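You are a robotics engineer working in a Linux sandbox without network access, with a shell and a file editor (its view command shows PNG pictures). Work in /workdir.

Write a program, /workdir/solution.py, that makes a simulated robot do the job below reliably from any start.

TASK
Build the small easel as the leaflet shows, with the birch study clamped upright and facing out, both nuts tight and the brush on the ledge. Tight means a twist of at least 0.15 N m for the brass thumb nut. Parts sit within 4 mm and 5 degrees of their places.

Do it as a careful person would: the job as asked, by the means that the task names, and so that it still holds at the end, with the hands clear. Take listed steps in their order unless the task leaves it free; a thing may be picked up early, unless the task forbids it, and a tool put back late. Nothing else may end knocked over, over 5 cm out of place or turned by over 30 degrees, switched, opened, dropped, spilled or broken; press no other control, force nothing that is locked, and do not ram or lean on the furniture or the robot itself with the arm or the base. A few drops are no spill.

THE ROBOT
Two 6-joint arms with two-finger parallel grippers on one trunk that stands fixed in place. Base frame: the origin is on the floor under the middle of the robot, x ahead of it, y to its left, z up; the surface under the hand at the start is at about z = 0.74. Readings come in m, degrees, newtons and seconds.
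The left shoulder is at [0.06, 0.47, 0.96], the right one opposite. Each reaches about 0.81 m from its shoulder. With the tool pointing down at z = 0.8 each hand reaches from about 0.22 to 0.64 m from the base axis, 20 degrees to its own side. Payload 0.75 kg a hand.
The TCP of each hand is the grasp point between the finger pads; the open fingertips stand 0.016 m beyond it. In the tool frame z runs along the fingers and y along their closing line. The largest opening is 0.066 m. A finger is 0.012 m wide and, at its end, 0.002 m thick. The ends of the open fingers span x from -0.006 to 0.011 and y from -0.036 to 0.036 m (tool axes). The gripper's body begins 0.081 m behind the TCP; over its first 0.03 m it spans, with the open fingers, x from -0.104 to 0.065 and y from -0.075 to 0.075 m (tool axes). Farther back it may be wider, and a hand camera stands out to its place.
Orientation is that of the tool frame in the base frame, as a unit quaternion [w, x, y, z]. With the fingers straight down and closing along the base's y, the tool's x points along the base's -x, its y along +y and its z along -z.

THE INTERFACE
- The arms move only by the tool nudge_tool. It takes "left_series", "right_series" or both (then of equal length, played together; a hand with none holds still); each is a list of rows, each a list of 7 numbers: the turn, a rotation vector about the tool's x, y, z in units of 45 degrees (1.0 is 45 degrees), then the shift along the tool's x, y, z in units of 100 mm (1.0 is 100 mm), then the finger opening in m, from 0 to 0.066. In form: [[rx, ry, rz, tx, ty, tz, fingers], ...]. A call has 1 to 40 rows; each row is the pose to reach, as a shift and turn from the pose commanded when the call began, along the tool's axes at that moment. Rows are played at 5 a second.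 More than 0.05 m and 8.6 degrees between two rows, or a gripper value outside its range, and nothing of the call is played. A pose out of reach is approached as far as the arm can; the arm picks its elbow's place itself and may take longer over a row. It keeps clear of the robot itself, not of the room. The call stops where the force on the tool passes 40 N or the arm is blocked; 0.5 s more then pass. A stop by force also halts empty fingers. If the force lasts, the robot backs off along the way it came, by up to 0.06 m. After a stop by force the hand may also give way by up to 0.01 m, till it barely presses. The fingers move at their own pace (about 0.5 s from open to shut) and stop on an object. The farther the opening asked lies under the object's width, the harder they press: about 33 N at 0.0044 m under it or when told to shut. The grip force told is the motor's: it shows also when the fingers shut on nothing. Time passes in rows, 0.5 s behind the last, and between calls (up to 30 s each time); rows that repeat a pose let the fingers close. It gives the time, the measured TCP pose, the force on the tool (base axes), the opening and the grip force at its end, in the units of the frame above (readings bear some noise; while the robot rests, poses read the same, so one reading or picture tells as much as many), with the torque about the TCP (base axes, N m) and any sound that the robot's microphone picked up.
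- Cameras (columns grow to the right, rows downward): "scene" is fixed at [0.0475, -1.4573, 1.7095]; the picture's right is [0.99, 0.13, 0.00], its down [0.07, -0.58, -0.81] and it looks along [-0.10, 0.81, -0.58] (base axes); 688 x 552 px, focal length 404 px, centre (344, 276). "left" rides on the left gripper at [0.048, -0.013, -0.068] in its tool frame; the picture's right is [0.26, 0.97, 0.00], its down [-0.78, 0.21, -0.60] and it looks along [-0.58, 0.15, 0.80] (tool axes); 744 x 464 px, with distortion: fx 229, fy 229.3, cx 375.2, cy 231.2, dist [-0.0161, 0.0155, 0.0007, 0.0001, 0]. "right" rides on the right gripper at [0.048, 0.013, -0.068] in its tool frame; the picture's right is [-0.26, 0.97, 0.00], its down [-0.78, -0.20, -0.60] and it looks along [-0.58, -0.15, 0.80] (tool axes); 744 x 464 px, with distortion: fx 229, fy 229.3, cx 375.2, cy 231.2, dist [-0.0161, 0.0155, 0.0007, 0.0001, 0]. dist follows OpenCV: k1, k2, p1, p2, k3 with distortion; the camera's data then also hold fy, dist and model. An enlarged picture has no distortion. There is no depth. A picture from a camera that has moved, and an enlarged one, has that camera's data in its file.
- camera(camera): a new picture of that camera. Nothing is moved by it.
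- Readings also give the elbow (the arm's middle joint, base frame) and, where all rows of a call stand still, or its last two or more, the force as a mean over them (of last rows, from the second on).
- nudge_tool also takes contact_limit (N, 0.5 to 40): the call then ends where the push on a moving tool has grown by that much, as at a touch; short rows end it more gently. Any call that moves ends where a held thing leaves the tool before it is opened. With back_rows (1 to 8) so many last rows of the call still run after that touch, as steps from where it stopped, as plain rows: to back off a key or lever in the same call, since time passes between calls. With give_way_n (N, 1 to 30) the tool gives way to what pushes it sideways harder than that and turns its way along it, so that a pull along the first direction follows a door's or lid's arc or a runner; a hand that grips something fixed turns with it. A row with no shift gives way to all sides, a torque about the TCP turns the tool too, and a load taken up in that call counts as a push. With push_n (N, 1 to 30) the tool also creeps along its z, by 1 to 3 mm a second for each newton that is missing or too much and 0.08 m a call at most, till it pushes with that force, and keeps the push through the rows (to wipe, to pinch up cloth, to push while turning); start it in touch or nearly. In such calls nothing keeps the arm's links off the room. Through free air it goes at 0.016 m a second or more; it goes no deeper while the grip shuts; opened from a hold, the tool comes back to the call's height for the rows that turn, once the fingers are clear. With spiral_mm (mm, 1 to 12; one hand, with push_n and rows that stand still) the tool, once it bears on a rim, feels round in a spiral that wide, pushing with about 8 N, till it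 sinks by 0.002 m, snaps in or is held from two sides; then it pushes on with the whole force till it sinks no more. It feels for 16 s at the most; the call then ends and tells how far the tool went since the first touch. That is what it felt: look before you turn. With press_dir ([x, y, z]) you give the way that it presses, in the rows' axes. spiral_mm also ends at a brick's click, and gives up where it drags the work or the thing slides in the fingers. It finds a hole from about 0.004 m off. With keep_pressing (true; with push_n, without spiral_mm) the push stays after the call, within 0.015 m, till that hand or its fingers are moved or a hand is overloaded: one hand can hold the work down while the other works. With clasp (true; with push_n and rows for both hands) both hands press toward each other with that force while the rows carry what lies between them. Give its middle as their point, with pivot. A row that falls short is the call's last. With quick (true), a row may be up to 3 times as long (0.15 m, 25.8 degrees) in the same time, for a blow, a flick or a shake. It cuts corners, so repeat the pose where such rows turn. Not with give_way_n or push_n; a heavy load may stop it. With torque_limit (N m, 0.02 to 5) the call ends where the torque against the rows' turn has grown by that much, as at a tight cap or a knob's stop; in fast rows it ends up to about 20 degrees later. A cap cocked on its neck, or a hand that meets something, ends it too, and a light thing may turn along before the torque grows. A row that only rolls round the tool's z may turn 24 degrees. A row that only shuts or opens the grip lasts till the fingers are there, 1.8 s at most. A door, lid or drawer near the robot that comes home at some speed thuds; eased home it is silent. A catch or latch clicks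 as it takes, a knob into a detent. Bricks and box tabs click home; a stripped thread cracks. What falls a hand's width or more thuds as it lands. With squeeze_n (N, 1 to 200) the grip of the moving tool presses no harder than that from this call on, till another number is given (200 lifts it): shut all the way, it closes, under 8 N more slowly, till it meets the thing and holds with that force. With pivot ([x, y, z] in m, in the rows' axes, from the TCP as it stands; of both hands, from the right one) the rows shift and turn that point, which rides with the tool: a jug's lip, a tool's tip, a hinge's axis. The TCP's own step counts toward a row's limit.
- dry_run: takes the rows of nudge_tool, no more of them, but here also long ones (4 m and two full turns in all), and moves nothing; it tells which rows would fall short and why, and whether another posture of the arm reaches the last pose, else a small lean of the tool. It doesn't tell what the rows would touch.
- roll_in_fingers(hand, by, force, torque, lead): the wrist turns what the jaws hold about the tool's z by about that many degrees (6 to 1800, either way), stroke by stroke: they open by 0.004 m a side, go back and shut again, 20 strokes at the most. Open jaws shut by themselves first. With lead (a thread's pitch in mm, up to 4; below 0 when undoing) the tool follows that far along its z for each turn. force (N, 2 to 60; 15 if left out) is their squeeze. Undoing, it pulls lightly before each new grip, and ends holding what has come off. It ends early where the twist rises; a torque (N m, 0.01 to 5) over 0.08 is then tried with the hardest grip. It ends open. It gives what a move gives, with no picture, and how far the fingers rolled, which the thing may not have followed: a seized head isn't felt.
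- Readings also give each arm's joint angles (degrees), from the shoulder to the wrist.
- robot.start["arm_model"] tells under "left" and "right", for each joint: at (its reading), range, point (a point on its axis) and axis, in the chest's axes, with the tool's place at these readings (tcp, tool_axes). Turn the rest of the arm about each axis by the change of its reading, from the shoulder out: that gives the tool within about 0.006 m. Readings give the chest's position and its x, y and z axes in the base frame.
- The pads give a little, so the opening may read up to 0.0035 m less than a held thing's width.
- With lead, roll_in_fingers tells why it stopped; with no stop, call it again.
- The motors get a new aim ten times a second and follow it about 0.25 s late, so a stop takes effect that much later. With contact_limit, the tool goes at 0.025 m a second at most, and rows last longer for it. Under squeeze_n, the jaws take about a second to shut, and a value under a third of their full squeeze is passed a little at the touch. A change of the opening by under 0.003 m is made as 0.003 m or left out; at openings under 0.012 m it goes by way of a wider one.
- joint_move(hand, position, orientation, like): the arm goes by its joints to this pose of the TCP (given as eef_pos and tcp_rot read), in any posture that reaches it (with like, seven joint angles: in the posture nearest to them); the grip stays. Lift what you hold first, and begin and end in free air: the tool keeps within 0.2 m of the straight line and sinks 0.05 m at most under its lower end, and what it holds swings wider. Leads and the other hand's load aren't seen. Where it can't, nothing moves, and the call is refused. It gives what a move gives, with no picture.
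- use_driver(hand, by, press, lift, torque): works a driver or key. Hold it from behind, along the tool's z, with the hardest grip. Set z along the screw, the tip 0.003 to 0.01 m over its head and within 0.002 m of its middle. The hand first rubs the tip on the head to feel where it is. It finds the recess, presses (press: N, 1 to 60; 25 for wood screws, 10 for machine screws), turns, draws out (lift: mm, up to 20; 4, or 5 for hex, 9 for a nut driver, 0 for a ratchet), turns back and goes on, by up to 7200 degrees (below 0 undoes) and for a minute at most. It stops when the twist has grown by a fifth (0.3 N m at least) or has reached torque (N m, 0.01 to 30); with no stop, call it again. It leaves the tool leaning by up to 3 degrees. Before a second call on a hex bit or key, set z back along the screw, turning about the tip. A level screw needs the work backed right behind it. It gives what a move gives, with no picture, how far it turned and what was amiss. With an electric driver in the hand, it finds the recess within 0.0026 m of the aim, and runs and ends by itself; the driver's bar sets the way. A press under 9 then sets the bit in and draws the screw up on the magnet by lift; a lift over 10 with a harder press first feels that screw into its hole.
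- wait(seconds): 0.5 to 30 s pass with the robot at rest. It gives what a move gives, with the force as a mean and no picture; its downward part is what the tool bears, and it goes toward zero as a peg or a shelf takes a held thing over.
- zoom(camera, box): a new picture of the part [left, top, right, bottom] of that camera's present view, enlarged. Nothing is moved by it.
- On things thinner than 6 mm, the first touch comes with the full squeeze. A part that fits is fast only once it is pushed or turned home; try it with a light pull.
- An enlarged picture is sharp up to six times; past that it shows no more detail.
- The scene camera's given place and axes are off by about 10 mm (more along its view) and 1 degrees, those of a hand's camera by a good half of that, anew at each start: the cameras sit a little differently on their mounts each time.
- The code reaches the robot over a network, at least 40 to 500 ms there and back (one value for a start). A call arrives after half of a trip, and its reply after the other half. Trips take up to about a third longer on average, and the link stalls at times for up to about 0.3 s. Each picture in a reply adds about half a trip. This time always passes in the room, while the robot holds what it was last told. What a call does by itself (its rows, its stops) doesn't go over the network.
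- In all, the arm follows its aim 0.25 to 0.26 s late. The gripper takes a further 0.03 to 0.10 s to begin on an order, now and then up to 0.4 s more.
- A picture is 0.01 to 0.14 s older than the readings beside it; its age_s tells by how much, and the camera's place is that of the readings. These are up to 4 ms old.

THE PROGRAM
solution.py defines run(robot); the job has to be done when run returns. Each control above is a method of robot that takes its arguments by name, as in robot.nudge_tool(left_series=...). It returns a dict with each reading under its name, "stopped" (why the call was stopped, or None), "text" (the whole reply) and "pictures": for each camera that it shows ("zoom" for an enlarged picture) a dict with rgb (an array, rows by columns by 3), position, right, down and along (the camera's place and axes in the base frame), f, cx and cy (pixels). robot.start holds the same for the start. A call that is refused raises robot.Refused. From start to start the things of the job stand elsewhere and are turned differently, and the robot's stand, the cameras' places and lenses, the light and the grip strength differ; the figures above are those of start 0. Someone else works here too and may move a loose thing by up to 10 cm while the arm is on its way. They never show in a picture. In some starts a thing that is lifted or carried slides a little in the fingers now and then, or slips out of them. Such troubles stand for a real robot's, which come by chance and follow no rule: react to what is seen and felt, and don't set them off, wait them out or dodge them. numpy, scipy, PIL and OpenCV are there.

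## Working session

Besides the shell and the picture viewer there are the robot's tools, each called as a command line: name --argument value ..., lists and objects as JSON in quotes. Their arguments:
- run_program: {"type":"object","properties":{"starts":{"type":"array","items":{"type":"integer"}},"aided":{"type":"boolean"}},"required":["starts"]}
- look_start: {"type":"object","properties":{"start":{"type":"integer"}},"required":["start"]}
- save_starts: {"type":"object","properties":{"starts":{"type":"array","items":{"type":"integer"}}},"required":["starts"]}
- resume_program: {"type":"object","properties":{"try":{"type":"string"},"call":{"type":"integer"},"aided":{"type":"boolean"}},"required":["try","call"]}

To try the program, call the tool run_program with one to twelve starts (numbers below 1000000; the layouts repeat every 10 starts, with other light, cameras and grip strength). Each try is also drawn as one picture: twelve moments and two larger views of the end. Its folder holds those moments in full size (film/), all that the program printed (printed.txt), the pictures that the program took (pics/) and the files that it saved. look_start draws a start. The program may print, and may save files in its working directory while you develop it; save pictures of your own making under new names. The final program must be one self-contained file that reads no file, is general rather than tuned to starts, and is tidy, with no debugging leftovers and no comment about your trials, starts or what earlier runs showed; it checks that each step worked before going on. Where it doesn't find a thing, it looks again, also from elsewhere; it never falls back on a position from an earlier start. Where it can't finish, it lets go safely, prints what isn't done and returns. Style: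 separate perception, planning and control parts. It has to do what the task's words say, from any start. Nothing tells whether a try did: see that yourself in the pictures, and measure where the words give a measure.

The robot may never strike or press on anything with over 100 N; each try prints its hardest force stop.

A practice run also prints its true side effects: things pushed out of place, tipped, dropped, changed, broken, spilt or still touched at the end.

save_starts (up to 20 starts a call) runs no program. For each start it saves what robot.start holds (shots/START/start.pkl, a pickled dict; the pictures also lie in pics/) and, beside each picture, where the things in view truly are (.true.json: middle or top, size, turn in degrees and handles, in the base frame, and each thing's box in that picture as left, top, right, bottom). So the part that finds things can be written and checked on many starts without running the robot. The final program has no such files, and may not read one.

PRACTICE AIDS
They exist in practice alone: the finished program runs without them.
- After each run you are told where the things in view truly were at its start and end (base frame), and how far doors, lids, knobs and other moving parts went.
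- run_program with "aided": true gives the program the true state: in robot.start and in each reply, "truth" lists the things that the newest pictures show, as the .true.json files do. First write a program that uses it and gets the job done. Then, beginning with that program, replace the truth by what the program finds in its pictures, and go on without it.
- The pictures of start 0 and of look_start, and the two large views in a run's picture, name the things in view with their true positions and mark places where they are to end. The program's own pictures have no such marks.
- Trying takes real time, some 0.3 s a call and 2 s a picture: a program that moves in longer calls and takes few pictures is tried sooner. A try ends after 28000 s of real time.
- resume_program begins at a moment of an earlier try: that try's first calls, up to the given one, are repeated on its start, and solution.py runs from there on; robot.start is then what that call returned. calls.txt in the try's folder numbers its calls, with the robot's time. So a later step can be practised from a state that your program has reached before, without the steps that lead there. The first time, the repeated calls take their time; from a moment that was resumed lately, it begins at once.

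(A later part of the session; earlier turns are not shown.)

```bash
cd /workdir; cat src/g_finder.py src/h_eyes.py
```

```text
# ============================================================================
# PERCEPTION 3: searching a picture for a part that lies about
# ============================================================================

CELL = 0.0025
Zone = collections.namedtuple("Zone", "corner mask")


def silhouette(picture, solids, stride=4):
    """The pixels behind which one of some solids (camera axes) lies."""
    columns, rows = (np.arange(0, size, stride) + (stride - 1) / 2 for size in picture.size)
    rays = (np.stack(np.meshgrid(columns, rows), axis=-1).reshape(-1, 2) - picture.centre) / picture.f
    mask = hidden(np.c_[rays, np.ones(len(rays))], solids).reshape(len(rows), -1).astype(np.uint8)
    mask = cv2.resize(cv2.dilate(mask, np.ones((3, 3), np.uint8)), None, fx=stride, fy=stride, interpolation=cv2.INTER_NEAREST)
    return mask[:picture.size[1], :picture.size[0]].astype(bool)


def evidence_of(picture, name, explained):
    """How far each pixel speaks for the part's colour. Hidden and explained pixels say little."""
    material = shape_of(name).material
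    if material == "any":
        value = 1 - picture.looks_like("board", picture.rgb)
    else:
        value = picture.looks_like(material, picture.rgb)
    if material not in ("any", "teal"):
        warmth, greenness = picture.hues(picture.rgb)
        light = ramp(greenness / np.maximum(warmth, 0.1), -0.08, 0.06)
        value = value * (1 - 0.7 * light if material == "dark wood" else 0.3 + 0.7 * light)
    value = np.maximum(value, 0.3 * picture.looks_like("robot", picture.rgb))
    return np.where(explained, 0.15, value).astype(np.float32)


def from_above(picture, camera, image, zone, height):
    """An image as it would lie on a level plane over a zone: rows run along y and columns along x."""
    to_camera, size = inv(camera) @ shift(*zone.corner, height), zone.mask.shape[::-1]
    lens = np.array([[picture.f, 0, picture.centre[0]], [0, picture.f, picture.centre[1]], [0, 0, 1]])
    mapping = lens @ to_camera[:3, [0, 1, 3]] @ np.diag([CELL, CELL, 1])
    image = cv2.GaussianBlur(image, (0, 0), max(0.5, 0.4 * CELL * picture.f / abs(camera[2, 3] - height)))
    plane = cv2.warpPerspective(image, mapping, size, flags=cv2.INTER_LINEAR | cv2.WARP_INVERSE_MAP, borderValue=0.15)
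    columns, rows = np.meshgrid(*map(np.arange, size))
    seen = (mapping[2, 0] * columns + mapping[2, 1] * rows + mapping[2, 2] > 0.02) & zone.mask
    return np.where(seen, plane, 0.15).astype(np.float32)


@functools.lru_cache(maxsize=None)
def footprint(part, way, yaw):
    """A template that rewards the footprint of a lying part and punishes a band round it."""
    shape, fine = SHAPES[part], 3
    half = int(np.linalg.norm(shape.size) / 2 / CELL) + 6
    inside = np.zeros((fine * (2 * half + 1),) * 2, np.uint8)
    if part == "nut":
        cv2.circle(inside, (len(inside) // 2,) * 2, int(0.45 * shape.size[0] / CELL * fine), 1, -1)
    else:
        coloured = shape.corners[:-1] if part == "brush" else shape.corners
        for corners in apply(laid(part, rz(yaw) @ WAYS_TO_LIE[part][way]), coloured):
            cv2.fillConvexPoly(inside, cv2.convexHull(np.rint(corners[:, :2] / CELL * fine + len(inside) // 2).astype(np.int32)), 1)
    away = cv2.distanceTransform(1 - inside, cv2.DIST_L2, 3) * CELL / fine
    band = (away > 0.004) & (away < 0.011)
    template = (inside / inside.sum() - 0.7 * band / band.sum()).astype(np.float32)
    return cv2.resize(template, (2 * half + 1,) * 2, interpolation=cv2.INTER_AREA) * fine ** 2


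def candidates(picture, camera, name, explained, ways, zone):
    """Poses in the room at which the part may lie, in one of its first few ways. The best come first."""
    part, evidence, found = kind(name), evidence_of(picture, name, explained), []
    count = 1 if part == "nut" else 4 * int(max(9, 90 * SHAPES[part].size.max()))
    for number, way in enumerate(WAYS_TO_LIE[part][:ways]):
        raised = 0.006 * (part == "brush")
        height = 2 * (middle_of(part, laid(part, way))[2] - BOARD_TOP)
        low, high = (from_above(picture, camera, evidence, zone, BOARD_TOP + raised + share * height) for share in (0.2, 0.6))
        plane, peaks = np.minimum(low, high), []
        for yaw in np.arange(count) * 360 / count:
            score = cv2.filter2D(plane, -1, footprint(part, number, yaw), borderType=cv2.BORDER_CONSTANT)
            for _ in range(3):
                _, best, _, cell = cv2.minMaxLoc(score)
                peaks.append((best, yaw, zone.corner + CELL * np.array(cell)))
                cv2.circle(score, cell, 10, 0, -1)
        kept = []
        for best, yaw, spot in sorted(peaks, key=lambda peak: -peak[0]):
            if best > 0.42 and all(np.linalg.norm(spot - other) > 0.04 or abs(wrap(yaw - turned)) > 50 for _, turned, other in kept):
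                kept.append((best, yaw, spot))
        found += [(best, shift(z=raised) @ laid(part, rz(yaw) @ way, *spot)) for best, yaw, spot in kept]
    return [place for _, place in sorted(found, key=lambda entry: -entry[0])]


def zone_over(board, margin):
    """The search cells on a board's pose and up to margin round it."""
    half = np.abs(board[:2, :2]) @ (BOARD_HALF + margin)
    cells = np.stack(np.meshgrid(*(np.arange(-size, size, CELL) for size in half)), axis=-1)
    return Zone(board[:2, 3] - half, np.all(np.abs(cells @ board[:2, :2]) < BOARD_HALF + margin, axis=-1))


def leaning_nuts(place):
    """A nut that rolled off the board's edge may lean any way."""
    middle = middle_of("nut", place)
    turns = [rz(yaw) @ ry(tilt) for tilt in (30, 55, 80, 105, 130) for yaw in range(0, 360, 30)] + [rx(180)]
    return [pose(rotation, middle - 0.003 * EZ) @ shift(*-SHAPES["nut"].centre) for rotation in turns]


def flat_near(name, place):
    """The nearest pose in which the part lies flat on the board."""
    up = place[2, :3]
    axis = place[:3, np.abs(up).argmax()] * np.sign(up[np.abs(up).argmax()])
    level = turn(unit(np.cross(axis, EZ)) * angle_between(axis, EZ)) @ place
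    return laid(name, level, *middle_of(name, place)[:2])


# ============================================================================
# PERCEPTION 4: looking through the hands' cameras
# ============================================================================

FAIR, GOOD = 0.55, 0.76


class Eyes:
    """Takes pictures, and brings what they show into the tracker."""

    def __init__(self, robot, tracker):
        self.robot, self.tracker = robot, tracker
        self.lens = {side: Picture(robot.start["pictures"][side]) for side in SIDES}
        self.tint = {side: np.zeros(2) for side in SIDES}

    def picture(self, side, points=None):
        """A picture that is enlarged on some points of the room, or the whole view."""
        lens = self.lens[side]
        middle, half = lens.size / 2, lens.size / 2
        if points is not None:
            seen = apply(inv(self.tracker.place(side + " camera")), np.reshape(points, (-1, 3)))
            pixels = np.clip(lens.project(seen), 0, lens.size)
            low, high = pixels.min(axis=0) - 8, pixels.max(axis=0) + 8
            half = half * np.clip(((high - low) / lens.size).max(), 1 / 6, 1)
            middle = np.clip((low + high) / 2, half, lens.size - half)
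        reply = self.robot.zoom(camera=side, box=[int(round(v)) for v in np.r_[middle - half, middle + half]])
        return Picture(reply["pictures"]["zoom"], self.tint[side])

    def bodies(self, side, without=()):
        """All that can hide a part from a camera: shapes and their poses in the camera's axes."""
        tracker, bodies = self.tracker, []
        for name in tracker.parts():
            if name not in without:
                bodies.append((shape_of(name), tracker.place(name)))
        for arm in (side, OTHER[side]):
            bodies.append((finger_shadows(round(1000 * tracker.opening[arm])), tracker.place(arm)))
        frames = tracker.linkage(OTHER[side]).frames(tracker.angles(OTHER[side]))
        bodies += [(HANDS[OTHER[side]], frames[6]), (LINKS[1], frames[1]), (LINKS[2], frames[2])]
        back = inv(tracker.place(side + " camera"))
        return [(shape, back @ place) for shape, place in bodies]

    def shadows(self, side, name):
        return [solid for shape, place in self.bodies(side, (name,)) for solid in shape.solids_at(place, 0.0003)]

    def calibrate(self, side):
        """Learns how the camera is mounted from the ends of its own fingers."""
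        tracker, camera = self.tracker, side + " camera"
        tips = finger_tips(tracker.opening[side])
        picture = self.picture(side, apply(tracker.place(side), tips.corners * [1.5, 1.25, 1]))
        fit = fit_shape(picture, tips, *tracker.belief(camera, side))
        if fit and fit.quality > GOOD:
            tracker.take(camera, side, fit)
            return True
        return False

    def balance(self, side, picture):
        """Takes the board's colour as grey from now on."""
        grid = np.stack(np.meshgrid(*(np.linspace(-0.9, 0.9, 30) * half for half in BOARD_HALF), [0]), axis=-1).reshape(-1, 3)
        points = apply(self.tracker.belief(side + " camera", "board")[0], grid)
        points = points[(points[:, 2] > 0.05) & picture.contains(picture.project(points), 2)]
        points = points[~hidden(points, self.shadows(side, "board"))]
        if len(points) > 100:
            self.tint[side] = picture.tint = picture.tint + np.median(picture.hues(picture.sample(picture.project(points)[None])[0]), axis=1)

    def fit(self, side, picture, name, slack=np.zeros((6, 6))):
        prior, covariance = self.tracker.belief(side + " camera", name)
        return fit_shape(picture, shape_of(name), prior, covariance + slack, self.shadows(side, name))

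    def slacks(self, name):
        """How far a part may have got from where it was: left alone, after a touch, and after a slip or a push."""
        shape, tracker = shape_of(name), self.tracker
        parent = tracker.parent[name]
        if parent in SIDES:
            carry = adjoint(inv(tracker.local[name]) @ shift(*PINCH))
            widths = (0.1, 0.1), ((1.2, 0.2, 1.2), (0.6, 2, 0.6)), ((5, 1, 5), (3, 9, 3))
            return [carry @ spread(*width) @ carry.T for width in widths]
        if parent == "base":
            widths = (0.02, 0.02), (0.3, 0.3), (3, 3)
        elif name in ("base", "board"):
            widths = (0, 0), ((0.5, 0.5, 0), (0, 0, 0.2)), ((7, 7, 0), (0, 0, 4))
        else:
            widths = (0.02, 0.02), ((1.5, 1.5, 0.1), (0.1, 0.1, 1)), ((8, 8, 3), (5, 5, 8))
        return [shape.spread(*width, inv(tracker.place(name))) for width in widths]

    def measure(self, side, picture, name, touched=False):
        """Refines a part's pose. Gives the Fit, or None where too little of the part is in view."""
        slacks = self.slacks(name)
        best, used = self.fit(side, picture, name, slacks[touched]), slacks[touched]
        if best is None or best.count < 12:
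            return None
        if best.quality < (GOOD if touched else FAIR):
            wide = self.fit(side, picture, name, slacks[2])
            if wide and wide.quality > best.quality + 0.1 and wide.count > 0.6 * best.count:
                best, used = wide, slacks[2]
        if best.quality > FAIR:
            self.tracker.loosen(name, used)
            self.tracker.take(side + " camera", name, best)
        return best

    def look(self, side, names, points, touched=()):
        """Measures the base and the named parts in a new picture of some points. Gives the parts that it showed."""
        picture = self.picture(side, points)
        fits = {name: self.measure(side, picture, name, name in touched) for name in dict.fromkeys(["base", *names])}
        return {name for name, fit in fits.items() if fit and fit.quality > FAIR}

    def whole(self, name, grow=0.008):
        """Points of the room that enclose a part."""
        shape = shape_of(name)
        corners = shape.corners.reshape(-1, 3)
        return apply(self.tracker.place(name), corners + np.sign(corners - shape.centre) * grow)

    def rest(self, name):
        """Tells the tracker that a part lies flat, where it seems to and is well on the board."""
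        tracker = self.tracker
        place = tracker.place(name)
        flat, middle = flat_near(name, place), middle_of(name, place)
        inside = name in ("base", "board") or np.all(np.abs(apply(inv(tracker.place("board")), middle)[:2]) < BOARD_HALF - 0.03)
        rise = abs(middle_of(name, flat)[2] - middle[2])
        if name != "brush" and inside and (name == "base" or apart(flat, place)[1] < 6 and rise < 0.005):
            axes = pose(inv(flat), shape_of(name).centre)
            tracker.assume("room", name, flat, spread((200, 200, 0.25), (0.12, 0.12, 200)), axes)

    def shown(self, side, covered, points):
        """Which points (camera axes) are in the camera's whole view, and not at a covered pixel."""
        pixels = self.lens[side].project(points)
        inside = self.lens[side].contains(pixels, 12) & (points[..., 2] > 0.02)
        columns, rows = np.moveaxis(pixels * inside[..., None], -1, 0).astype(int)
        return inside & ~covered[rows, columns]

    def identify(self, side, name, guesses, least):
        """Enlarges the spot of some guesses (poses in the room) and enters the one that fits, if any does."""
        tracker, shape, camera = self.tracker, shape_of(name), side + " camera"
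        reach = np.array(list(itertools.product((-0.014, 0.014), repeat=3)))
        picture = self.picture(side, apply(guesses[0], shape.corners).reshape(-1, 1, 3) + reach)
        back, others = inv(tracker.place(camera)), self.shadows(side, name)
        doubt = shape.spread(8 if name == "base" else 3.5, 3 if shape.size.max() > 0.1 else 8)
        enough = FAIR + (0.07 if kind(name) == "nut" else 0.17)

        def best_of(places):
            fits = [fit_shape(picture, shape, back @ place, doubt, others) for place in places]
            whole = [fit for fit in fits if fit and fit.count > (least - 0.25) * len(Outline(picture, shape, fit.place))]
            return max(whole, key=lambda fit: fit.quality, default=None)

        fit = best_of(guesses)
        if kind(name) == "nut" and not (fit and fit.quality > enough):
            fit = best_of(guesses + leaning_nuts(guesses[0]))
        if not (fit and fit.quality > enough):
            return False
        tracker.add(name, "room", tracker.place(camera) @ fit.place, shape.spread(40, 10))
        tracker.take(camera, name, fit)
        self.rest(name)
        return True

    def search(self, side, picture, name, covered, thorough):
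        """Looks for a part anywhere in the whole view: lying in its usual way or, if thorough, in any.
        Gives the poses at which it may lie but does not show well enough."""
        tracker, camera, hints = self.tracker, self.tracker.place(side + " camera"), []
        solids = [solid for part in tracker.parts() if part != "board"
                  for solid in shape_of(part).solids_at(tracker.belief(side + " camera", part)[0])]
        if tracker.knows("board") and name not in STANDS:
            solids += FITTINGS.solids_at(tracker.belief(side + " camera", "board")[0])
        zone = zone_over(tracker.place("board"), 0.12 if thorough else 0.03) if tracker.knows("board") else zone_over(IN_FRONT, 0.1)
        explained = covered | silhouette(picture, solids)
        guesses = candidates(picture, camera, name, explained, 4 if thorough else 1, zone)
        if name in STANDS:
            guesses = [tracker.place("board") @ stand for stand in STANDS[name]] + (guesses if thorough or name != "study" else [])
        least = 0.6 if name == "base" else 0.75 if thorough else 0.9
        for _ in range(4 if thorough else 2):
            near = [np.linalg.norm(middle_of(name, guess)[:2] - middle_of(name, guesses[0])[:2]) < 0.04 for guess in guesses]
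            if guesses and self.shown(side, covered, apply(inv(camera) @ guesses[0], shape_of(name).point)).mean() < least:
                hints.append(guesses[0])
            elif guesses and self.identify(side, name, list(itertools.compress(guesses, near))[:8], least):
                return []
            guesses = [guess for guess, tried in zip(guesses, near) if not tried]
        return hints[:1]

    def covered(self, side, own=False):
        """The pixels of the whole view that the robot covers, or only the camera's own hand."""
        bodies = self.bodies(side, self.tracker.parts())[:1 if own else None]
        return silhouette(self.lens[side], [solid for shape, place in bodies for solid in shape.solids_at(place)])

    def survey(self, side, wanted, thorough=False):
        """Measures all known parts in the whole view and searches it for the wanted ones.
        Gives points of the room that deserve a better look."""
        tracker, picture, hints = self.tracker, self.picture(side), []
        covered = self.covered(side)[:picture.size[1], :picture.size[0]]
        if not tracker.knows("base"):
            hints = [apply(place, SHAPES["base"].point) for place in self.search(side, picture, "base", covered, False)]
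        if not tracker.knows("base"):
            return hints
        if not tracker.knows("board"):
            tracker.add("board", "room", tracker.place("base") @ BOARD_FROM_BASE, spread((12, 12, 0.05), (0.02, 0.02, 2)))
        self.balance(side, picture)
        for name in ["base", "board"] + [name for name in tracker.children("room") if name not in ("base", "board")]:
            self.measure(side, picture, name)
        for name in wanted:
            if not tracker.knows(name):
                hints += [apply(place, shape_of(name).point) for place in self.search(side, picture, name, covered, thorough)]
        return hints
```

```bash
cd /workdir; cat src/i_space.py src/j_grasps.py
```

```text
# ============================================================================
# PLANNING 1: keeping clear of things. A body is a shape with its pose.
# ============================================================================

PATH_GAP, WORK_GAP, FAR = 0.014, 0.0015, 0.045
LEVERS = np.array([0.6, 0.6, 0.45, 0.2, 0.25, 0.15]) * np.pi / 180
ROBOT_AND_TABLE = solid_boxes(
    ((-400, 200), span(620), (-260, -120)), ((-100, 50), span(80), (-120, 1100)), ((200, 1500), span(1500), (-320, -220)),
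    *(((-40, 150), span(90, y), (-120, -75)) for y in (470, -470)))
BEYOND_BOARD = solid_boxes(
    ((230, 600), span(900), (-11, 110)), ((280, 600), span(900), (100, 300)),
    *((span(250), span(300, y), (-11, 55)) for y in (730, -730)))


def separation(frames, halves, other_frames, other_halves):
    """For pairs of boxes a lower bound of their distance; below zero where they overlap."""
    back = np.swapaxes(frames[..., :3, :3], -1, -2)
    turned = back @ other_frames[..., :3, :3]
    offset = (back @ (other_frames[..., :3, 3:] - frames[..., :3, 3:]))
    size, mine, theirs = np.abs(turned), halves[..., :, None], other_halves[..., None, :]
    own_faces = np.abs(offset) - mine - (size * theirs).sum(axis=-1, keepdims=True)
    other_faces = np.abs((turned * offset).sum(axis=-2, keepdims=True)) - theirs - (size * mine).sum(axis=-2, keepdims=True)
    a, b = [1, 2, 0], [2, 0, 1]
    edges = np.abs(offset[..., b, :] * turned[..., a, :] - offset[..., a, :] * turned[..., b, :])
    edges -= mine[..., a, :] * size[..., b, :] + mine[..., b, :] * size[..., a, :]
    edges -= theirs[..., a] * size[..., b] + theirs[..., b] * size[..., a]
    edges = np.where(size < 0.999, edges / np.sqrt(np.maximum(1 - size ** 2, 1e-4)), -1)
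    return np.maximum.reduce([part.max(axis=(-1, -2)) for part in (own_faces, other_faces, edges)])


class Obstacles:
    """The blocks of some bodies that stand still."""

    def __init__(self, bodies):
        self.frames = np.concatenate([place @ shape.frames for shape, place in bodies])
        self.halves = np.concatenate([shape.halves for shape, _ in bodies])
        self.low, self.high = self.bounds(self.frames, self.halves)

    @staticmethod
    def bounds(frames, halves):
        extent = (np.abs(frames[..., :3, :3]) * halves[..., None, :]).sum(axis=-1)
        return frames[..., :3, 3] - extent, frames[..., :3, 3] + extent

    def gaps(self, frames, halves, far=FAR):
        """For each row of moving blocks, the least distance to an obstacle, up to far."""
        low, high = self.bounds(frames, halves)
        low, high, result = low - far, high + far, np.full(len(frames), far)
        row, fixed = np.nonzero(np.all((low.min(axis=1)[:, None] < self.high) & (high.max(axis=1)[:, None] > self.low), axis=-1))
        pair, block = np.nonzero(np.all((low[row] < self.high[fixed, None]) & (high[row] > self.low[fixed, None]), axis=-1))
        row, fixed = row[pair], fixed[pair]
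        np.minimum.at(result, row, separation(frames[row, block], halves[block], self.frames[fixed], self.halves[fixed]))
        return result

    def gaps_of(self, shape, places, far=FAR):
        return self.gaps(places[:, None] @ shape.frames, shape.halves, far)

    def hand_gaps(self, side, tools, openings, far=FAR):
        """The least distance of a hand for each of its poses."""
        hand, fingers = HANDS[side], finger_blocks(0)
        slid = np.tile(fingers.frames, (len(tools), 1, 1, 1))
        slid[..., 1, 3] += np.sign(fingers.frames[:, 1, 3]) * np.reshape(openings, (-1, 1)) / 2
        frames = np.concatenate([tools[:, None] @ hand.frames, tools[:, None] @ slid], axis=1)
        return self.gaps(frames, np.vstack([hand.halves + 0.003, fingers.halves]), far)


def arm_bodies(linkage, side, angles, opening):
    frames = linkage.frames(angles)
    return [(LINKS[1], frames[1]), (LINKS[2], frames[2]), (HANDS[side], frames[6]), (finger_blocks(round(1000 * opening)), frames[6])]


class Space:
    """The room that one arm has among some bodies. Its load is a shape with its pose in the tool's axes."""

    def __init__(self, linkage, side, bodies, load=None):
        self.linkage, self.side, self.load, self.obstacles = linkage, side, load, Obstacles(bodies)

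    def gaps(self, angles, openings, far=FAR):
        """The least distance of the arm and its load for each posture."""
        openings, result = np.broadcast_to(openings, len(angles)), [np.zeros(0)]
        for start in range(0, len(angles), 200):
            frames, around = self.linkage.frames(angles[start:start + 200]), self.obstacles
            links = np.concatenate([frames[:, k, None] @ shape.frames for k, shape in LINKS.items()], axis=1)
            sizes = np.vstack([shape.halves for shape in LINKS.values()])
            gaps = [around.hand_gaps(self.side, frames[:, 6], openings[start:start + 200], far), around.gaps(links, sizes + 0.008, far)]
            outer, outer_sizes = HANDS[self.side].frames[-1:], HANDS[self.side].halves[-1:]
            if self.load:
                shape, place = self.load
                gaps.append(around.gaps_of(shape, frames[:, 6] @ place, far))
                outer, outer_sizes = np.vstack([outer, place @ shape.frames]), np.vstack([outer_sizes, shape.halves + 0.012])
            own = separation((frames[:, 6, None] @ outer)[:, :, None], outer_sizes[:, None], links[:, None], sizes[None])
            result.append(np.minimum.reduce(gaps + [own.min(axis=(1, 2)) + 0.008]))
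        return np.concatenate(result)

    def cost_along(self, lines, openings, most=3000):
        """The cost of moving the tool along each line of poses: infinite where it cannot."""
        angles = self.linkage.solve(lines)
        cost = strain(angles).max(axis=1)
        cost[np.nan_to_num(np.abs(np.diff(angles, axis=1))).max(axis=(1, 2)) > 25] = np.inf
        cost[np.argsort(cost)[most:]] = np.inf
        least, openings = np.full(len(lines), 0.01), np.broadcast_to(openings, len(lines))
        for k in range(lines.shape[1]):
            alive = np.flatnonzero(np.isfinite(cost) & (least > WORK_GAP))
            least[alive] = np.minimum(least[alive], self.gaps(angles[alive, k], openings[alive], 0.01))
        return np.where(least > WORK_GAP, cost + 0.002 / np.maximum(least, WORK_GAP) - 0.2, np.inf)

    def route(self, start, goal, opening):
        """Closely spaced postures from start to goal with their gaps, or None."""
        ends = np.array([start, goal])
        end_gaps = self.gaps(ends, opening)

        def leg(a, b):
            path = np.linspace(a, b, 2 + int(np.abs(b - a) @ LEVERS / 0.014))
            needed = (end_gaps - 0.001 + 0.12 * (np.abs(path[:, None] - ends) @ LEVERS)).min(axis=1)
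            gaps = self.gaps(path, opening)
            return (path, gaps) if np.all(gaps > np.minimum(needed, PATH_GAP)) else None

        legs, rng = [leg(start, goal)], np.random.default_rng(0)
        for width in (0.6, 1, 1.5, 2.2):
            if all(legs):
                break
            nodes = start + (goal - start) * np.clip(rng.uniform(-0.4, 1.4, (200, 1)), 0, 1)
            nodes += rng.normal((0, -8, 0, 0, 0, 0), (10, 12, 14, 20, 18, 20), (200, 6)) * width * rng.uniform(0.2, 1, (200, 1))
            nodes = np.clip(nodes, LOWEST, HIGHEST)
            legs = self.search(np.vstack([ends, nodes[self.gaps(nodes, opening) > PATH_GAP + 0.006]]), leg)
        return tuple(np.concatenate(part) for part in zip(*legs)) if all(legs) else None

    @staticmethod
    def search(nodes, leg):
        """The shortest chain of free legs from the first node to the second."""
        lengths = np.linalg.norm((nodes[:, None] - nodes) * LEVERS, axis=-1)
        lengths, tried = lengths + 0.3 * lengths ** 2 + 0.02, {}
        while len(tried) < 120:
            before, chain = dijkstra(lengths, indices=1, return_predecessors=True)[1], [0]
            while chain[-1] > 1 or len(chain) == 1:
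                chain.append(before[chain[-1]])
            if chain[-1] < 0:
                break
            pairs = list(zip(chain, chain[1:]))
            for a, b in pairs:
                if (a, b) not in tried:
                    tried[a, b] = leg(nodes[a], nodes[b])
                if not tried[a, b]:
                    lengths[a, b] = lengths[b, a] = 0
                    break
            else:
                return [tried[pair] for pair in pairs]
        return [None]


# ============================================================================
# PLANNING 2: where each part goes, and the ways to hold it
# ============================================================================

# seats: poses in the sockets' axes. gates: the heights over its seat at which the part meets a hole or a post.
# tips: where along its y it does so. leeway: how far off they may be. drop: the height at which it is let go.
# alike: turns that leave it the same. mass: in kilograms.
Fitting = collections.namedtuple("Fitting", "seats gates tips leeway drop alike mass")
HALF_TURNS, BOTH_POSTS = [np.eye(4), rz(180)], (POST_GAP, -POST_GAP)
FITTINGS_OF = {
    "upright": Fitting([shift(0, y, -SOCKET_DEPTH) for y in BOTH_POSTS], [SOCKET_DEPTH], [0], 0.002, 0, HALF_TURNS, 0.04),
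    "ledge": Fitting([np.eye(4)], [0.201, 0.175], BOTH_POSTS, 0.0028, 0, [np.eye(4)], 0.11),
    "mast": Fitting([shift(z=-SOCKET_DEPTH)], [SOCKET_DEPTH + 0.0135], [0], 0.0028, 0, HALF_TURNS, 0.05),
    "study": Fitting([shift(-0.0148, 0, 0.0135)], [0.007], BOTH_POSTS, 0.0016, 0, [np.eye(4)], 0.1),
    "clamp": Fitting([shift(z=0.1385)], [0.0815], [0], 0.0028, 0, HALF_TURNS, 0.035),
    "rail": Fitting([shift(z=0.175)], [0.045, 0.026], BOTH_POSTS, 0.0018, 0, HALF_TURNS, 0.045),
    "nut": Fitting([shift(0, y, 0.189) for y in BOTH_POSTS], [0.012], [0], 0.0014, 0, [rz(a) for a in range(0, 360, 15)], 0.05),
    "brush": Fitting([shift(-0.0322, 0, 0.0189)], [0.008], BOTH_POSTS, 0.003, 0.007, [ry(a) for a in range(0, 360, 15)], 0.01),
}
STAND_OFF, LIFT, HOVER = 0.05, 0.05, 0.025


class Grasps:
    """Poses of the tool in a part's axes, the part's width between the fingers, and a cost for each."""

    def __init__(self, poses, widths, costs):
        self.poses, self.widths, self.costs = np.array(poses), np.array(widths), np.array(costs)
        self.openings = np.minimum(self.widths + 0.013, FULLY_OPEN)

    def __len__(self):
        return len(self.poses)

    def __getitem__(self, index):
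        index = np.atleast_1d(index)
        return Grasps(self.poses[index], self.widths[index], self.costs[index])

    def best(self, costs, count):
        """The cheapest, at these further costs."""
        total = self.costs + costs
        order = np.argsort(total, kind="stable")[:min(count, np.isfinite(total).sum())]
        return Grasps(self.poses[order], self.widths[order], total[order])


def pinches(closing, width, points, step=15, cost=0.0, skews=(0,), pinch=PINCH):
    """Grasps from all round a closing line, either way up. Width and points are in millimetres."""
    across = unit(np.cross(closing, EX if abs(closing[2]) > 0.9 else EZ))
    first = pose(np.c_[across, closing, np.cross(across, closing)], (0, 0, 0))
    return [(shift(*np.array(point) / 1000) @ first @ ry(angle) @ rx(slant) @ flip @ shift(*-pinch), width / 1000, cost + (slant / 9) ** 2)
            for point in points for angle in np.arange(0, 360, step) for slant in skews for flip in HALF_TURNS]


def grasp_table(part):
    if part in ("upright", "mast"):
        points = [(0, 0, z) for z in range(45, 200 if part == "upright" else 240, 20)]
        return pinches(EX, 16, points) + pinches(EY, 18, points)
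    if part == "ledge":
        return (pinches(EX, 58, [(-13.85, y, 7.5) for y in (0, 35, -35, 70, -70, 90, -90, 96, -96)], 7.5)
                + pinches(EZ, 20.5, [(-30, 0, 10.25)], cost=1) + pinches(EZ, 13.5, [(6, 35, 6.75), (6, -35, 6.75)], cost=1))
    if part == "study":
        points = [(0, y, z) for y in (-83.5, 83.5) for z in (63, 90, 113)] + [(0, y, 110) for y in (-35, 0, 35)]
        return pinches(EX, 12, points, 10, skews=(0, 6, -6, 12, -12))
    if part == "clamp":
        return pinches(EY, 50, [(0, 0, 9)], 7.5) + pinches(EX, 56, [(0, 0, 9)], 7.5, cost=0.3)
    if part == "rail":
        return (pinches(EX, 30, [(0, y, 7.5) for y in (0, 25, -25, 50, -50, 78, -78)], 10)
                + pinches(EZ, 14, [(0, 35, 7), (0, -35, 7)], cost=1))
    if part == "nut":
        return [grasp for a in range(0, 180, 15) for grasp in pinches(rz(a)[:3, 0], 24.2, [(0, 0, 8)], pinch=PINCH * EZ)]
    if part == "brush":
        return [grasp for a in range(0, 180, 15) for grasp in pinches(ry(a)[:3, 0], 10.6, [(0, 0, 0)])]
    return pinches(EY, 24, [(x, -107, 17) for x in range(-78, 50, 12)], 10)


@functools.lru_cache(maxsize=None)
def grasps_of(part):
    """The grasps in which the open hand clears the part. Their cost is the twist of its weight on the fingers."""
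    grasps, itself = Grasps(*zip(*grasp_table(part))), Obstacles([(SHAPES[part], np.eye(4))])
    gaps = [itself.hand_gaps(side, grasps.poses @ shift(z=-back), grasps.openings, 0.003) for side, back in zip(SIDES, (0, 0.025))]
    levers = apply_each(inv(grasps.poses), SHAPES[part].centre) - PINCH
    twist = np.hypot(levers[:, 0], levers[:, 2]) * 9.8 * (FITTINGS_OF[part].mass if part in FITTINGS_OF else 0.6)
    return grasps.best(np.where(np.min(gaps, axis=0) > 0.001, twist / 0.06, np.inf), len(grasps))


def coaxial(grasps):
    """Which grasps hold a nut straight from above, so that the tool's roll turns it."""
    return (grasps.poses[:, 2, 2] < -np.cos(np.radians(8))) & (np.linalg.norm(grasps.poses[:, :2, 3], axis=1) < 0.004)


def lines_of(places, grasps, lift):
    """For each place and grasp the tool's poses: from the top of the lift down to the grasp, and back from it."""
    tools = places[None, :, None] @ grasps.poses[:, None, None]
    count = 1 + int(np.ceil(np.linalg.norm(lift) / 0.025))
    raised = np.array([shift(*lift * share) for share in np.linspace(1, 0, count)]) @ tools
    backed = tools @ np.array([shift(z=-STAND_OFF * share) for share in (0.5, 1)])
    return np.concatenate([raised, backed], axis=2)
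```

```bash
cd /workdir; cat src/k_planner.py
```

```text
# ============================================================================
# PLANNING 3: the next step that brings a part nearer to its seat, and where to watch from
# ============================================================================

# action: "seat", "hand over" or "lay". place: the part's pose at the end of it. grasp: that of the other hand.
Step = collections.namedtuple("Step", "action cost place grasp")
RESTING = {side: np.array([shift(x, sign * y, z) @ ry(180) for x, y, z in ((0.3, 0.43, 1.06), (0.3, 0.55, 1.1), (0.38, 0.45, 1.13))])
           for side, sign in zip(SIDES, (1, -1))}


class Planner:
    def __init__(self, tracker):
        self.tracker, self.rng = tracker, np.random.default_rng(0)

    def scenery(self, without=()):
        """The bodies of the room and of all parts that no hand holds."""
        tracker = self.tracker
        bodies = [(ROBOT_AND_TABLE, tracker.place("trunk"))]
        if tracker.knows("board"):
            bodies.append((BEYOND_BOARD, tracker.place("board")))
        free = [name for name in tracker.parts() if name not in without and tracker.parent[name] not in SIDES]
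        return bodies + [(shape_of(name), tracker.place(name)) for name in free]

    def arm(self, side, angles=None):
        """The bodies of an arm and of what it holds."""
        tracker = self.tracker
        bodies = arm_bodies(tracker.linkage(side), side, tracker.angles(side) if angles is None else angles, tracker.opening[side])
        return bodies + [(shape_of(name), bodies[-1][1] @ tracker.local[name]) for name in tracker.children(side)]

    def space(self, side, bodies):
        """The room for an arm with what it holds."""
        name = self.tracker.held(side)
        return Space(self.tracker.linkage(side), side, bodies, name and (shape_of(name), self.tracker.local[name]))

    def route(self, side, goal):
        space = self.space(side, self.scenery() + self.arm(OTHER[side]))
        return space.route(self.tracker.angles(side), goal, self.tracker.opening[side])

    def costs(self, side, name, grasps, places, lift=EZ * LIFT):
        """For each grasp and place, the cost of taking the part from there or of setting it down."""
        if not len(grasps) or not len(places):
            return np.full((len(grasps), max(1, len(places))), np.inf)
        lines = lines_of(np.array(places), grasps, lift)
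        space = Space(self.tracker.linkage(side), side, self.scenery((name,)))
        cost = space.cost_along(lines.reshape(-1, *lines.shape[2:]), np.repeat(grasps.openings, len(places)))
        return cost.reshape(len(grasps), len(places))

    # ---- seats

    def easel(self):
        return self.tracker.place("base") @ SOCKETS

    def seats(self, name):
        """The poses in the room, all alike, of the first seat for this kind of part that is still free."""
        tracker, fitting = self.tracker, FITTINGS_OF[kind(name)]
        taken = [tracker.place(other)[:3, 3] for other in tracker.children("base") if kind(other) == kind(name) and other != name]
        seats = [self.easel() @ seat for seat in fitting.seats]
        seat = next(seat for seat in seats if all(np.linalg.norm(seat[:3, 3] - spot) > 0.03 for spot in taken))
        return seat @ np.array(fitting.alike)

    def over_seat(self, name, seat, height):
        """The pose at a height over a seat (in the base's axes), with the part's holes round the posts as they really stand."""
        tracker = self.tracker
        place, holes, crossings = shift(*self.easel()[:3, 2] * height) @ tracker.place("base") @ seat, [], []
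        for post in self.posts(name, seat):
            relative = inv(place) @ tracker.place(post)
            crossings.append(relative[:2, 3] - relative[:2, 2] * relative[2, 3] / relative[2, 2])
            holes.append((0, POST_GAP * round(crossings[-1][1] / POST_GAP)))
        if not holes:
            return place
        holes, misses = np.array(holes), np.array(crossings) - holes
        yaw = -(holes[:, 1] @ misses[:, 0]) / (holes[:, 1] @ holes[:, 1] + 1e-9)
        return place @ shift(*misses.mean(axis=0)) @ rz(np.degrees(yaw))

    def posts(self, name, seat):
        """The posts that guide a part to its seat (in the base's axes)."""
        tracker, wanted = self.tracker, {"ledge": "upright", "rail": "upright", "nut": "upright", "clamp": "mast"}.get(kind(name))
        posts = [post for post in tracker.children("base") if kind(post) == wanted]
        return [post for post in posts if kind(name) != "nut" or abs(tracker.local[post][1, 3] - seat[1, 3]) < 0.03]

    def seating_costs(self, side, name, grasps):
        fitting, up = FITTINGS_OF[kind(name)], self.easel()[:3, 2]
        places = shift(*up * fitting.drop) @ self.seats(name)
        usable = coaxial(grasps) if kind(name) == "nut" else np.ones(len(grasps), bool)
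        costs = np.full((len(grasps), len(places)), np.inf)
        costs[usable] = self.costs(side, name, grasps[usable], places, up * (fitting.gates[0] + HOVER))
        return costs

    def final_grasps(self, name):
        """For each arm the best grasps in which it can seat the part."""
        grasps = grasps_of(kind(name))
        return {side: grasps.best(self.seating_costs(side, name, grasps).min(axis=1), 400) for side in SIDES}

    # ---- steps with a part in the hand: each gives, for the best of some grasps, its index and the Step

    def seat(self, side, name, grasps, finals):
        costs = self.seating_costs(side, name, grasps) + grasps.costs[:, None]
        index, seat = np.unravel_index(costs.argmin(), costs.shape)
        return index, Step("seat", costs[index, seat], self.seats(name)[seat], None)

    def hand_over(self, side, name, grasps, finals):
        best = 0, Step("hand over", np.inf, None, None)
        for index in range(min(len(grasps), 24)):
            if grasps.costs[index] < best[1].cost - 0.5 and (index < 8 or best[1].place is None):
                step = self.meeting(side, name, grasps[index], finals[OTHER[side]])
                best = min(best, (index, step), key=lambda entry: entry[1].cost)
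        return best

    def meeting(self, side, name, grasp, wanted):
        """A pose in the air at which the other hand can take the part in one of the wanted grasps."""
        tracker, other, none = self.tracker, OTHER[side], Step("hand over", np.inf, None, None)
        if not len(wanted):
            return none
        backs = np.array([shift(z=-back) for back in (0, STAND_OFF / 2, STAND_OFF)])
        giving = grasp.poses[0] @ backs
        giver = Obstacles([(shape, tool) for tool in giving for shape in (HANDS[side], finger_blocks(round(1000 * grasp.openings[0])))])
        gaps = np.min([giver.hand_gaps(other, wanted.poses @ back, wanted.openings, 0.012) for back in backs], axis=0)
        wanted = wanted.best(np.where(gaps > 0.005, 0.004 / np.maximum(gaps, 0.005), np.inf), 24)
        if not len(wanted):
            return none
        turns = Rotation.random(2500, random_state=self.rng).as_matrix()
        middles = self.rng.uniform((0.28, -0.16, 0.93), (0.52, 0.16, 1.18), (len(turns), 3))
        places = poses(turns, middles - turns @ shape_of(name).centre)
        own = tracker.linkage(side).solve(places[:, None] @ giving)
        free = np.isfinite(own).all(axis=(1, 2))
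        places, own = places[free], own[free]
        theirs = tracker.linkage(other).solve(places[:, None, None] @ wanted.poses[:, None] @ backs)
        costs = wanted.costs + strain(theirs).max(axis=2) + strain(own).max(axis=1)[:, None]
        costs += np.nan_to_num(self.way(other, theirs[:, :, 0]) + self.way(side, own[:, :1]))
        scenery = self.scenery((name,))
        for flat in np.argsort(costs, axis=None)[:60]:
            at, index = np.unravel_index(flat, costs.shape)
            if not np.isfinite(costs[at, index]):
                break
            arms = {side: (own[at], grasp.openings[0]), other: (theirs[at, index], wanted.openings[index])}
            gaps = [Obstacles(scenery).gaps_of(shape_of(name), places[at:at + 1])[0] - 0.02]
            for arm, (angles, opening) in arms.items():
                facing = arm_bodies(tracker.linkage(OTHER[arm]), OTHER[arm], arms[OTHER[arm]][0][0], arms[OTHER[arm]][1])
                load = shape_of(name), inv(grasp.poses[0] if arm == side else wanted.poses[index])
                gaps.append(Space(tracker.linkage(arm), arm, facing).gaps(angles, opening).min() - 0.004)
                gaps.append(Space(tracker.linkage(arm), arm, scenery, load).gaps(angles, opening).min() - PATH_GAP)
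            if min(gaps) > 0:
                return Step("hand over", grasp.costs[0] + costs[at, index], places[at], wanted[index])
        return none

    def way(self, side, angles):
        """A small cost for the way that an arm has to go."""
        return 0.3 * np.abs(angles - self.tracker.angles(side)) @ LEVERS

    def spots(self, name, way, count=1500):
        """Free poses on the board at which the part could be laid."""
        board, shape = self.tracker.place("board"), shape_of(name)
        points = apply(board, np.c_[self.rng.uniform(-BOARD_HALF, BOARD_HALF, (count, 2)), np.zeros(count)])
        yaws = poses(spin(2, self.rng.uniform(0, 360, count)), points * [1, 1, 0])
        places = yaws @ laid(name, way)
        corners = np.einsum("nij,cj->nci", (inv(board) @ places)[:, :2], np.c_[shape.corners.reshape(-1, 3), np.ones(8 * len(shape.corners))])
        places = places[np.all(np.abs(corners) < BOARD_HALF - 0.012, axis=(1, 2))]
        others = [body for body in self.scenery((name, "board")) if body[0] is not ROBOT_AND_TABLE] + [(FITTINGS, board)]
        return places[Obstacles(others).gaps_of(shape, places, 0.025) > 0.018]

    def lay_for(self, side, name, grasps, takers, spots):
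        """Laying the part on one of some spots, from which an arm can take it in one of its grasps (takers)."""
        later = np.full(len(spots), np.inf)
        for arm, wanted in takers.items():
            if len(wanted):
                later = np.minimum(later, (self.costs(arm, name, wanted, spots) + wanted.costs[:, None]).min(axis=0))
        good = np.argsort(later)[:min(120, np.isfinite(later).sum())]
        if not len(good):
            return 0, Step("lay", np.inf, None, None)
        grasps = grasps[np.arange(min(len(grasps), 80))]
        alike = np.array(FITTINGS_OF[kind(name)].alike if len(grasps) == 1 else [np.eye(4)])
        places = (spots[good, None] @ alike).reshape(-1, 4, 4)
        costs = self.costs(side, name, grasps, places) + grasps.costs[:, None] + np.repeat(later[good], len(alike))
        index, spot = np.unravel_index(costs.argmin(), costs.shape)
        return index, Step("lay", costs[index, spot], places[spot], None)

    def lay(self, side, name, grasps, finals):
        takers = {arm: wanted[self.spread_out(wanted, 24)] for arm, wanted in finals.items()}
        return self.lay_for(side, name, grasps, takers, self.spots(name, WAYS_TO_LIE[kind(name)][0])[:400])

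    def spread_out(self, grasps, count):
        return self.rng.permutation(min(len(grasps), 4 * count))[:count]

    def lay_aside(self, side, name, grasps, finals, allowed=None):
        """Laying the part the usual way up where the other arm, or failing that this one, gets at it easily."""
        spots = self.spots(name, WAYS_TO_LIE[kind(name)][0])
        spots = (spots if allowed is None else spots[allowed(spots)])[:200]
        every = grasps_of(kind(name))
        from_above = every[(laid(name, WAYS_TO_LIE[kind(name)][0]) @ every.poses)[:, 2, 2] < -0.6]
        sample = from_above[self.spread_out(from_above, 60)]
        takers = {OTHER[side]: sample, side: Grasps(sample.poses, sample.widths, sample.costs + 3)}
        return self.lay_for(side, name, grasps, takers, spots)

    def hand_back(self, side, name, grasps, finals):
        """Handing the part over in any grasp, for a fresh start."""
        every = grasps_of(kind(name))
        return self.hand_over(side, name, grasps, {OTHER[side]: every.best(self.rng.uniform(0, 2, len(every)), 400)})

    def choose(self, name, options, steps=None):
        """The simplest kind of step that is open to some arm in one of its grasps (options), at the least cost."""
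        finals, best = self.final_grasps(name), None
        for extra, step_with in enumerate(steps or (self.seat, self.hand_over, self.lay, self.lay_aside, self.hand_back)):
            if best and (best[0] < extra + 1.5 or extra > 2):
                break
            for side, grasps in options.items():
                if len(grasps):
                    index, step = step_with(side, name, grasps, finals)
                    if np.isfinite(step.cost) and (best is None or step.cost + extra < best[0]):
                        best = step.cost + extra, side, grasps[index], step
        return best and best[1:]

    def first_step(self, name, steps=None):
        """The arm and the grasp that should take up a part, with the Step to follow; or None."""
        grasps, place = grasps_of(kind(name)), self.tracker.place(name)
        return self.choose(name, {side: grasps.best(self.costs(side, name, grasps, [place])[:, 0], 400) for side in SIDES}, steps)

    def next_step(self, name, steps=None):
        """The same for a part that is held."""
        side = self.tracker.parent[name]
        grasp = Grasps([inv(self.tracker.local[name])], [self.tracker.opening[side]], [0.0])
        return self.choose(name, {side: grasp}, steps)

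    # ---- views

    def cameras(self, side, foci, distances, elevations, pitches, count=1500):
        """Camera poses within reach that have a focus so far above the picture's middle; their postures and costs."""
        rng, mount = self.rng, self.tracker.local[side + " camera"]
        around = spin(2, rng.uniform(0, 360, count)) @ spin(1, 90 + rng.uniform(*elevations, count))
        turns = around @ spin(2, rng.uniform(0, 360, count)) @ spin(0, -rng.uniform(*pitches, count))
        cameras = poses(turns, rng.choice(foci, count) - around[:, :, 2] * rng.uniform(*distances, (count, 1)))
        angles = self.tracker.linkage(side).solve(cameras @ inv(mount))
        within = np.isfinite(angles).all(axis=1)
        return cameras[within], angles[within], strain(angles[within]) + self.way(side, angles[within])

    def free_among(self, side, angles, costs, bodies, count):
        """The indices of the cheapest postures that keep clear of some bodies."""
        order = np.argsort(costs)[:4 * count]
        return order[self.space(side, bodies).gaps(angles[order], self.tracker.opening[side]) > PATH_GAP + 0.006][:count]

    def overview(self, side, points, wants, shown):
        """High postures, the best first, that show most of some points by how much each is wanted; and that amount.
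        shown tells for points in the camera's axes whether they are in its open view."""
        cameras, angles, costs = self.cameras(side, points[wants > 0.2 * wants.max()], (0.25, 0.46), (50, 90), (0, 35), 2500)
        local = np.einsum("npi,nij->npj", points - cameras[:, None, :3, 3], cameras[:, :3, :3])
        sharpness = ramp((cameras[:, 2, 3, None] - BOARD_TOP) / (local ** 2).sum(axis=2), 0.8, 2.2)
        gains = (shown(local) * sharpness) @ wants * (cameras[:, 2, 3] > BOARD_TOP + 0.24) / (1 + 0.3 * costs)
        best = self.free_among(side, angles, -gains, self.scenery(), 5)
        return angles[best], gains[best].max(initial=0)

    def view(self, side, focus, subjects, distances=(0.12, 0.32), elevations=(5, 80), busy=(), used=()):
        """Postures, the best first, from which a camera sees the edges of some bodies (subjects) near the focus.
        They keep clear of the busy bodies, and differ from the camera positions already used."""
        bodies = self.scenery() + self.arm(OTHER[side])
        cameras, angles, costs = self.cameras(side, [focus], distances, elevations, (20, 33))
        best = self.free_among(side, angles, costs, bodies + list(busy), 70)
        cameras, angles, costs = cameras[best], angles[best], costs[best]
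        solids = [solid for shape, place in bodies[2:] for solid in shape.solids_at(place)]
        for k, eye in enumerate(cameras[:, :3, 3]):
            costs[k] += 6 * np.linalg.norm(eye - focus) + sum(max(0, 2 - angle_between(eye - focus, old - focus) / 25) for old in used)
            moved = [(np.c_[planes[:, :3], planes[:, 3] - planes[:, :3] @ eye], centre - eye, radius) for planes, centre, radius in solids]
            for shape, place in subjects:
                points, _, _, seen = shape.contour(apply(inv(place), eye))
                points = apply(place, points)
                near = np.argsort(np.linalg.norm(points - focus, axis=1))[:400:4]
                shown = seen[near] & ~hidden(points[near] - eye, moved)
                costs[k] -= 1.5 * np.log(shown.mean() + 0.02)
        return angles[np.argsort(costs)]
```

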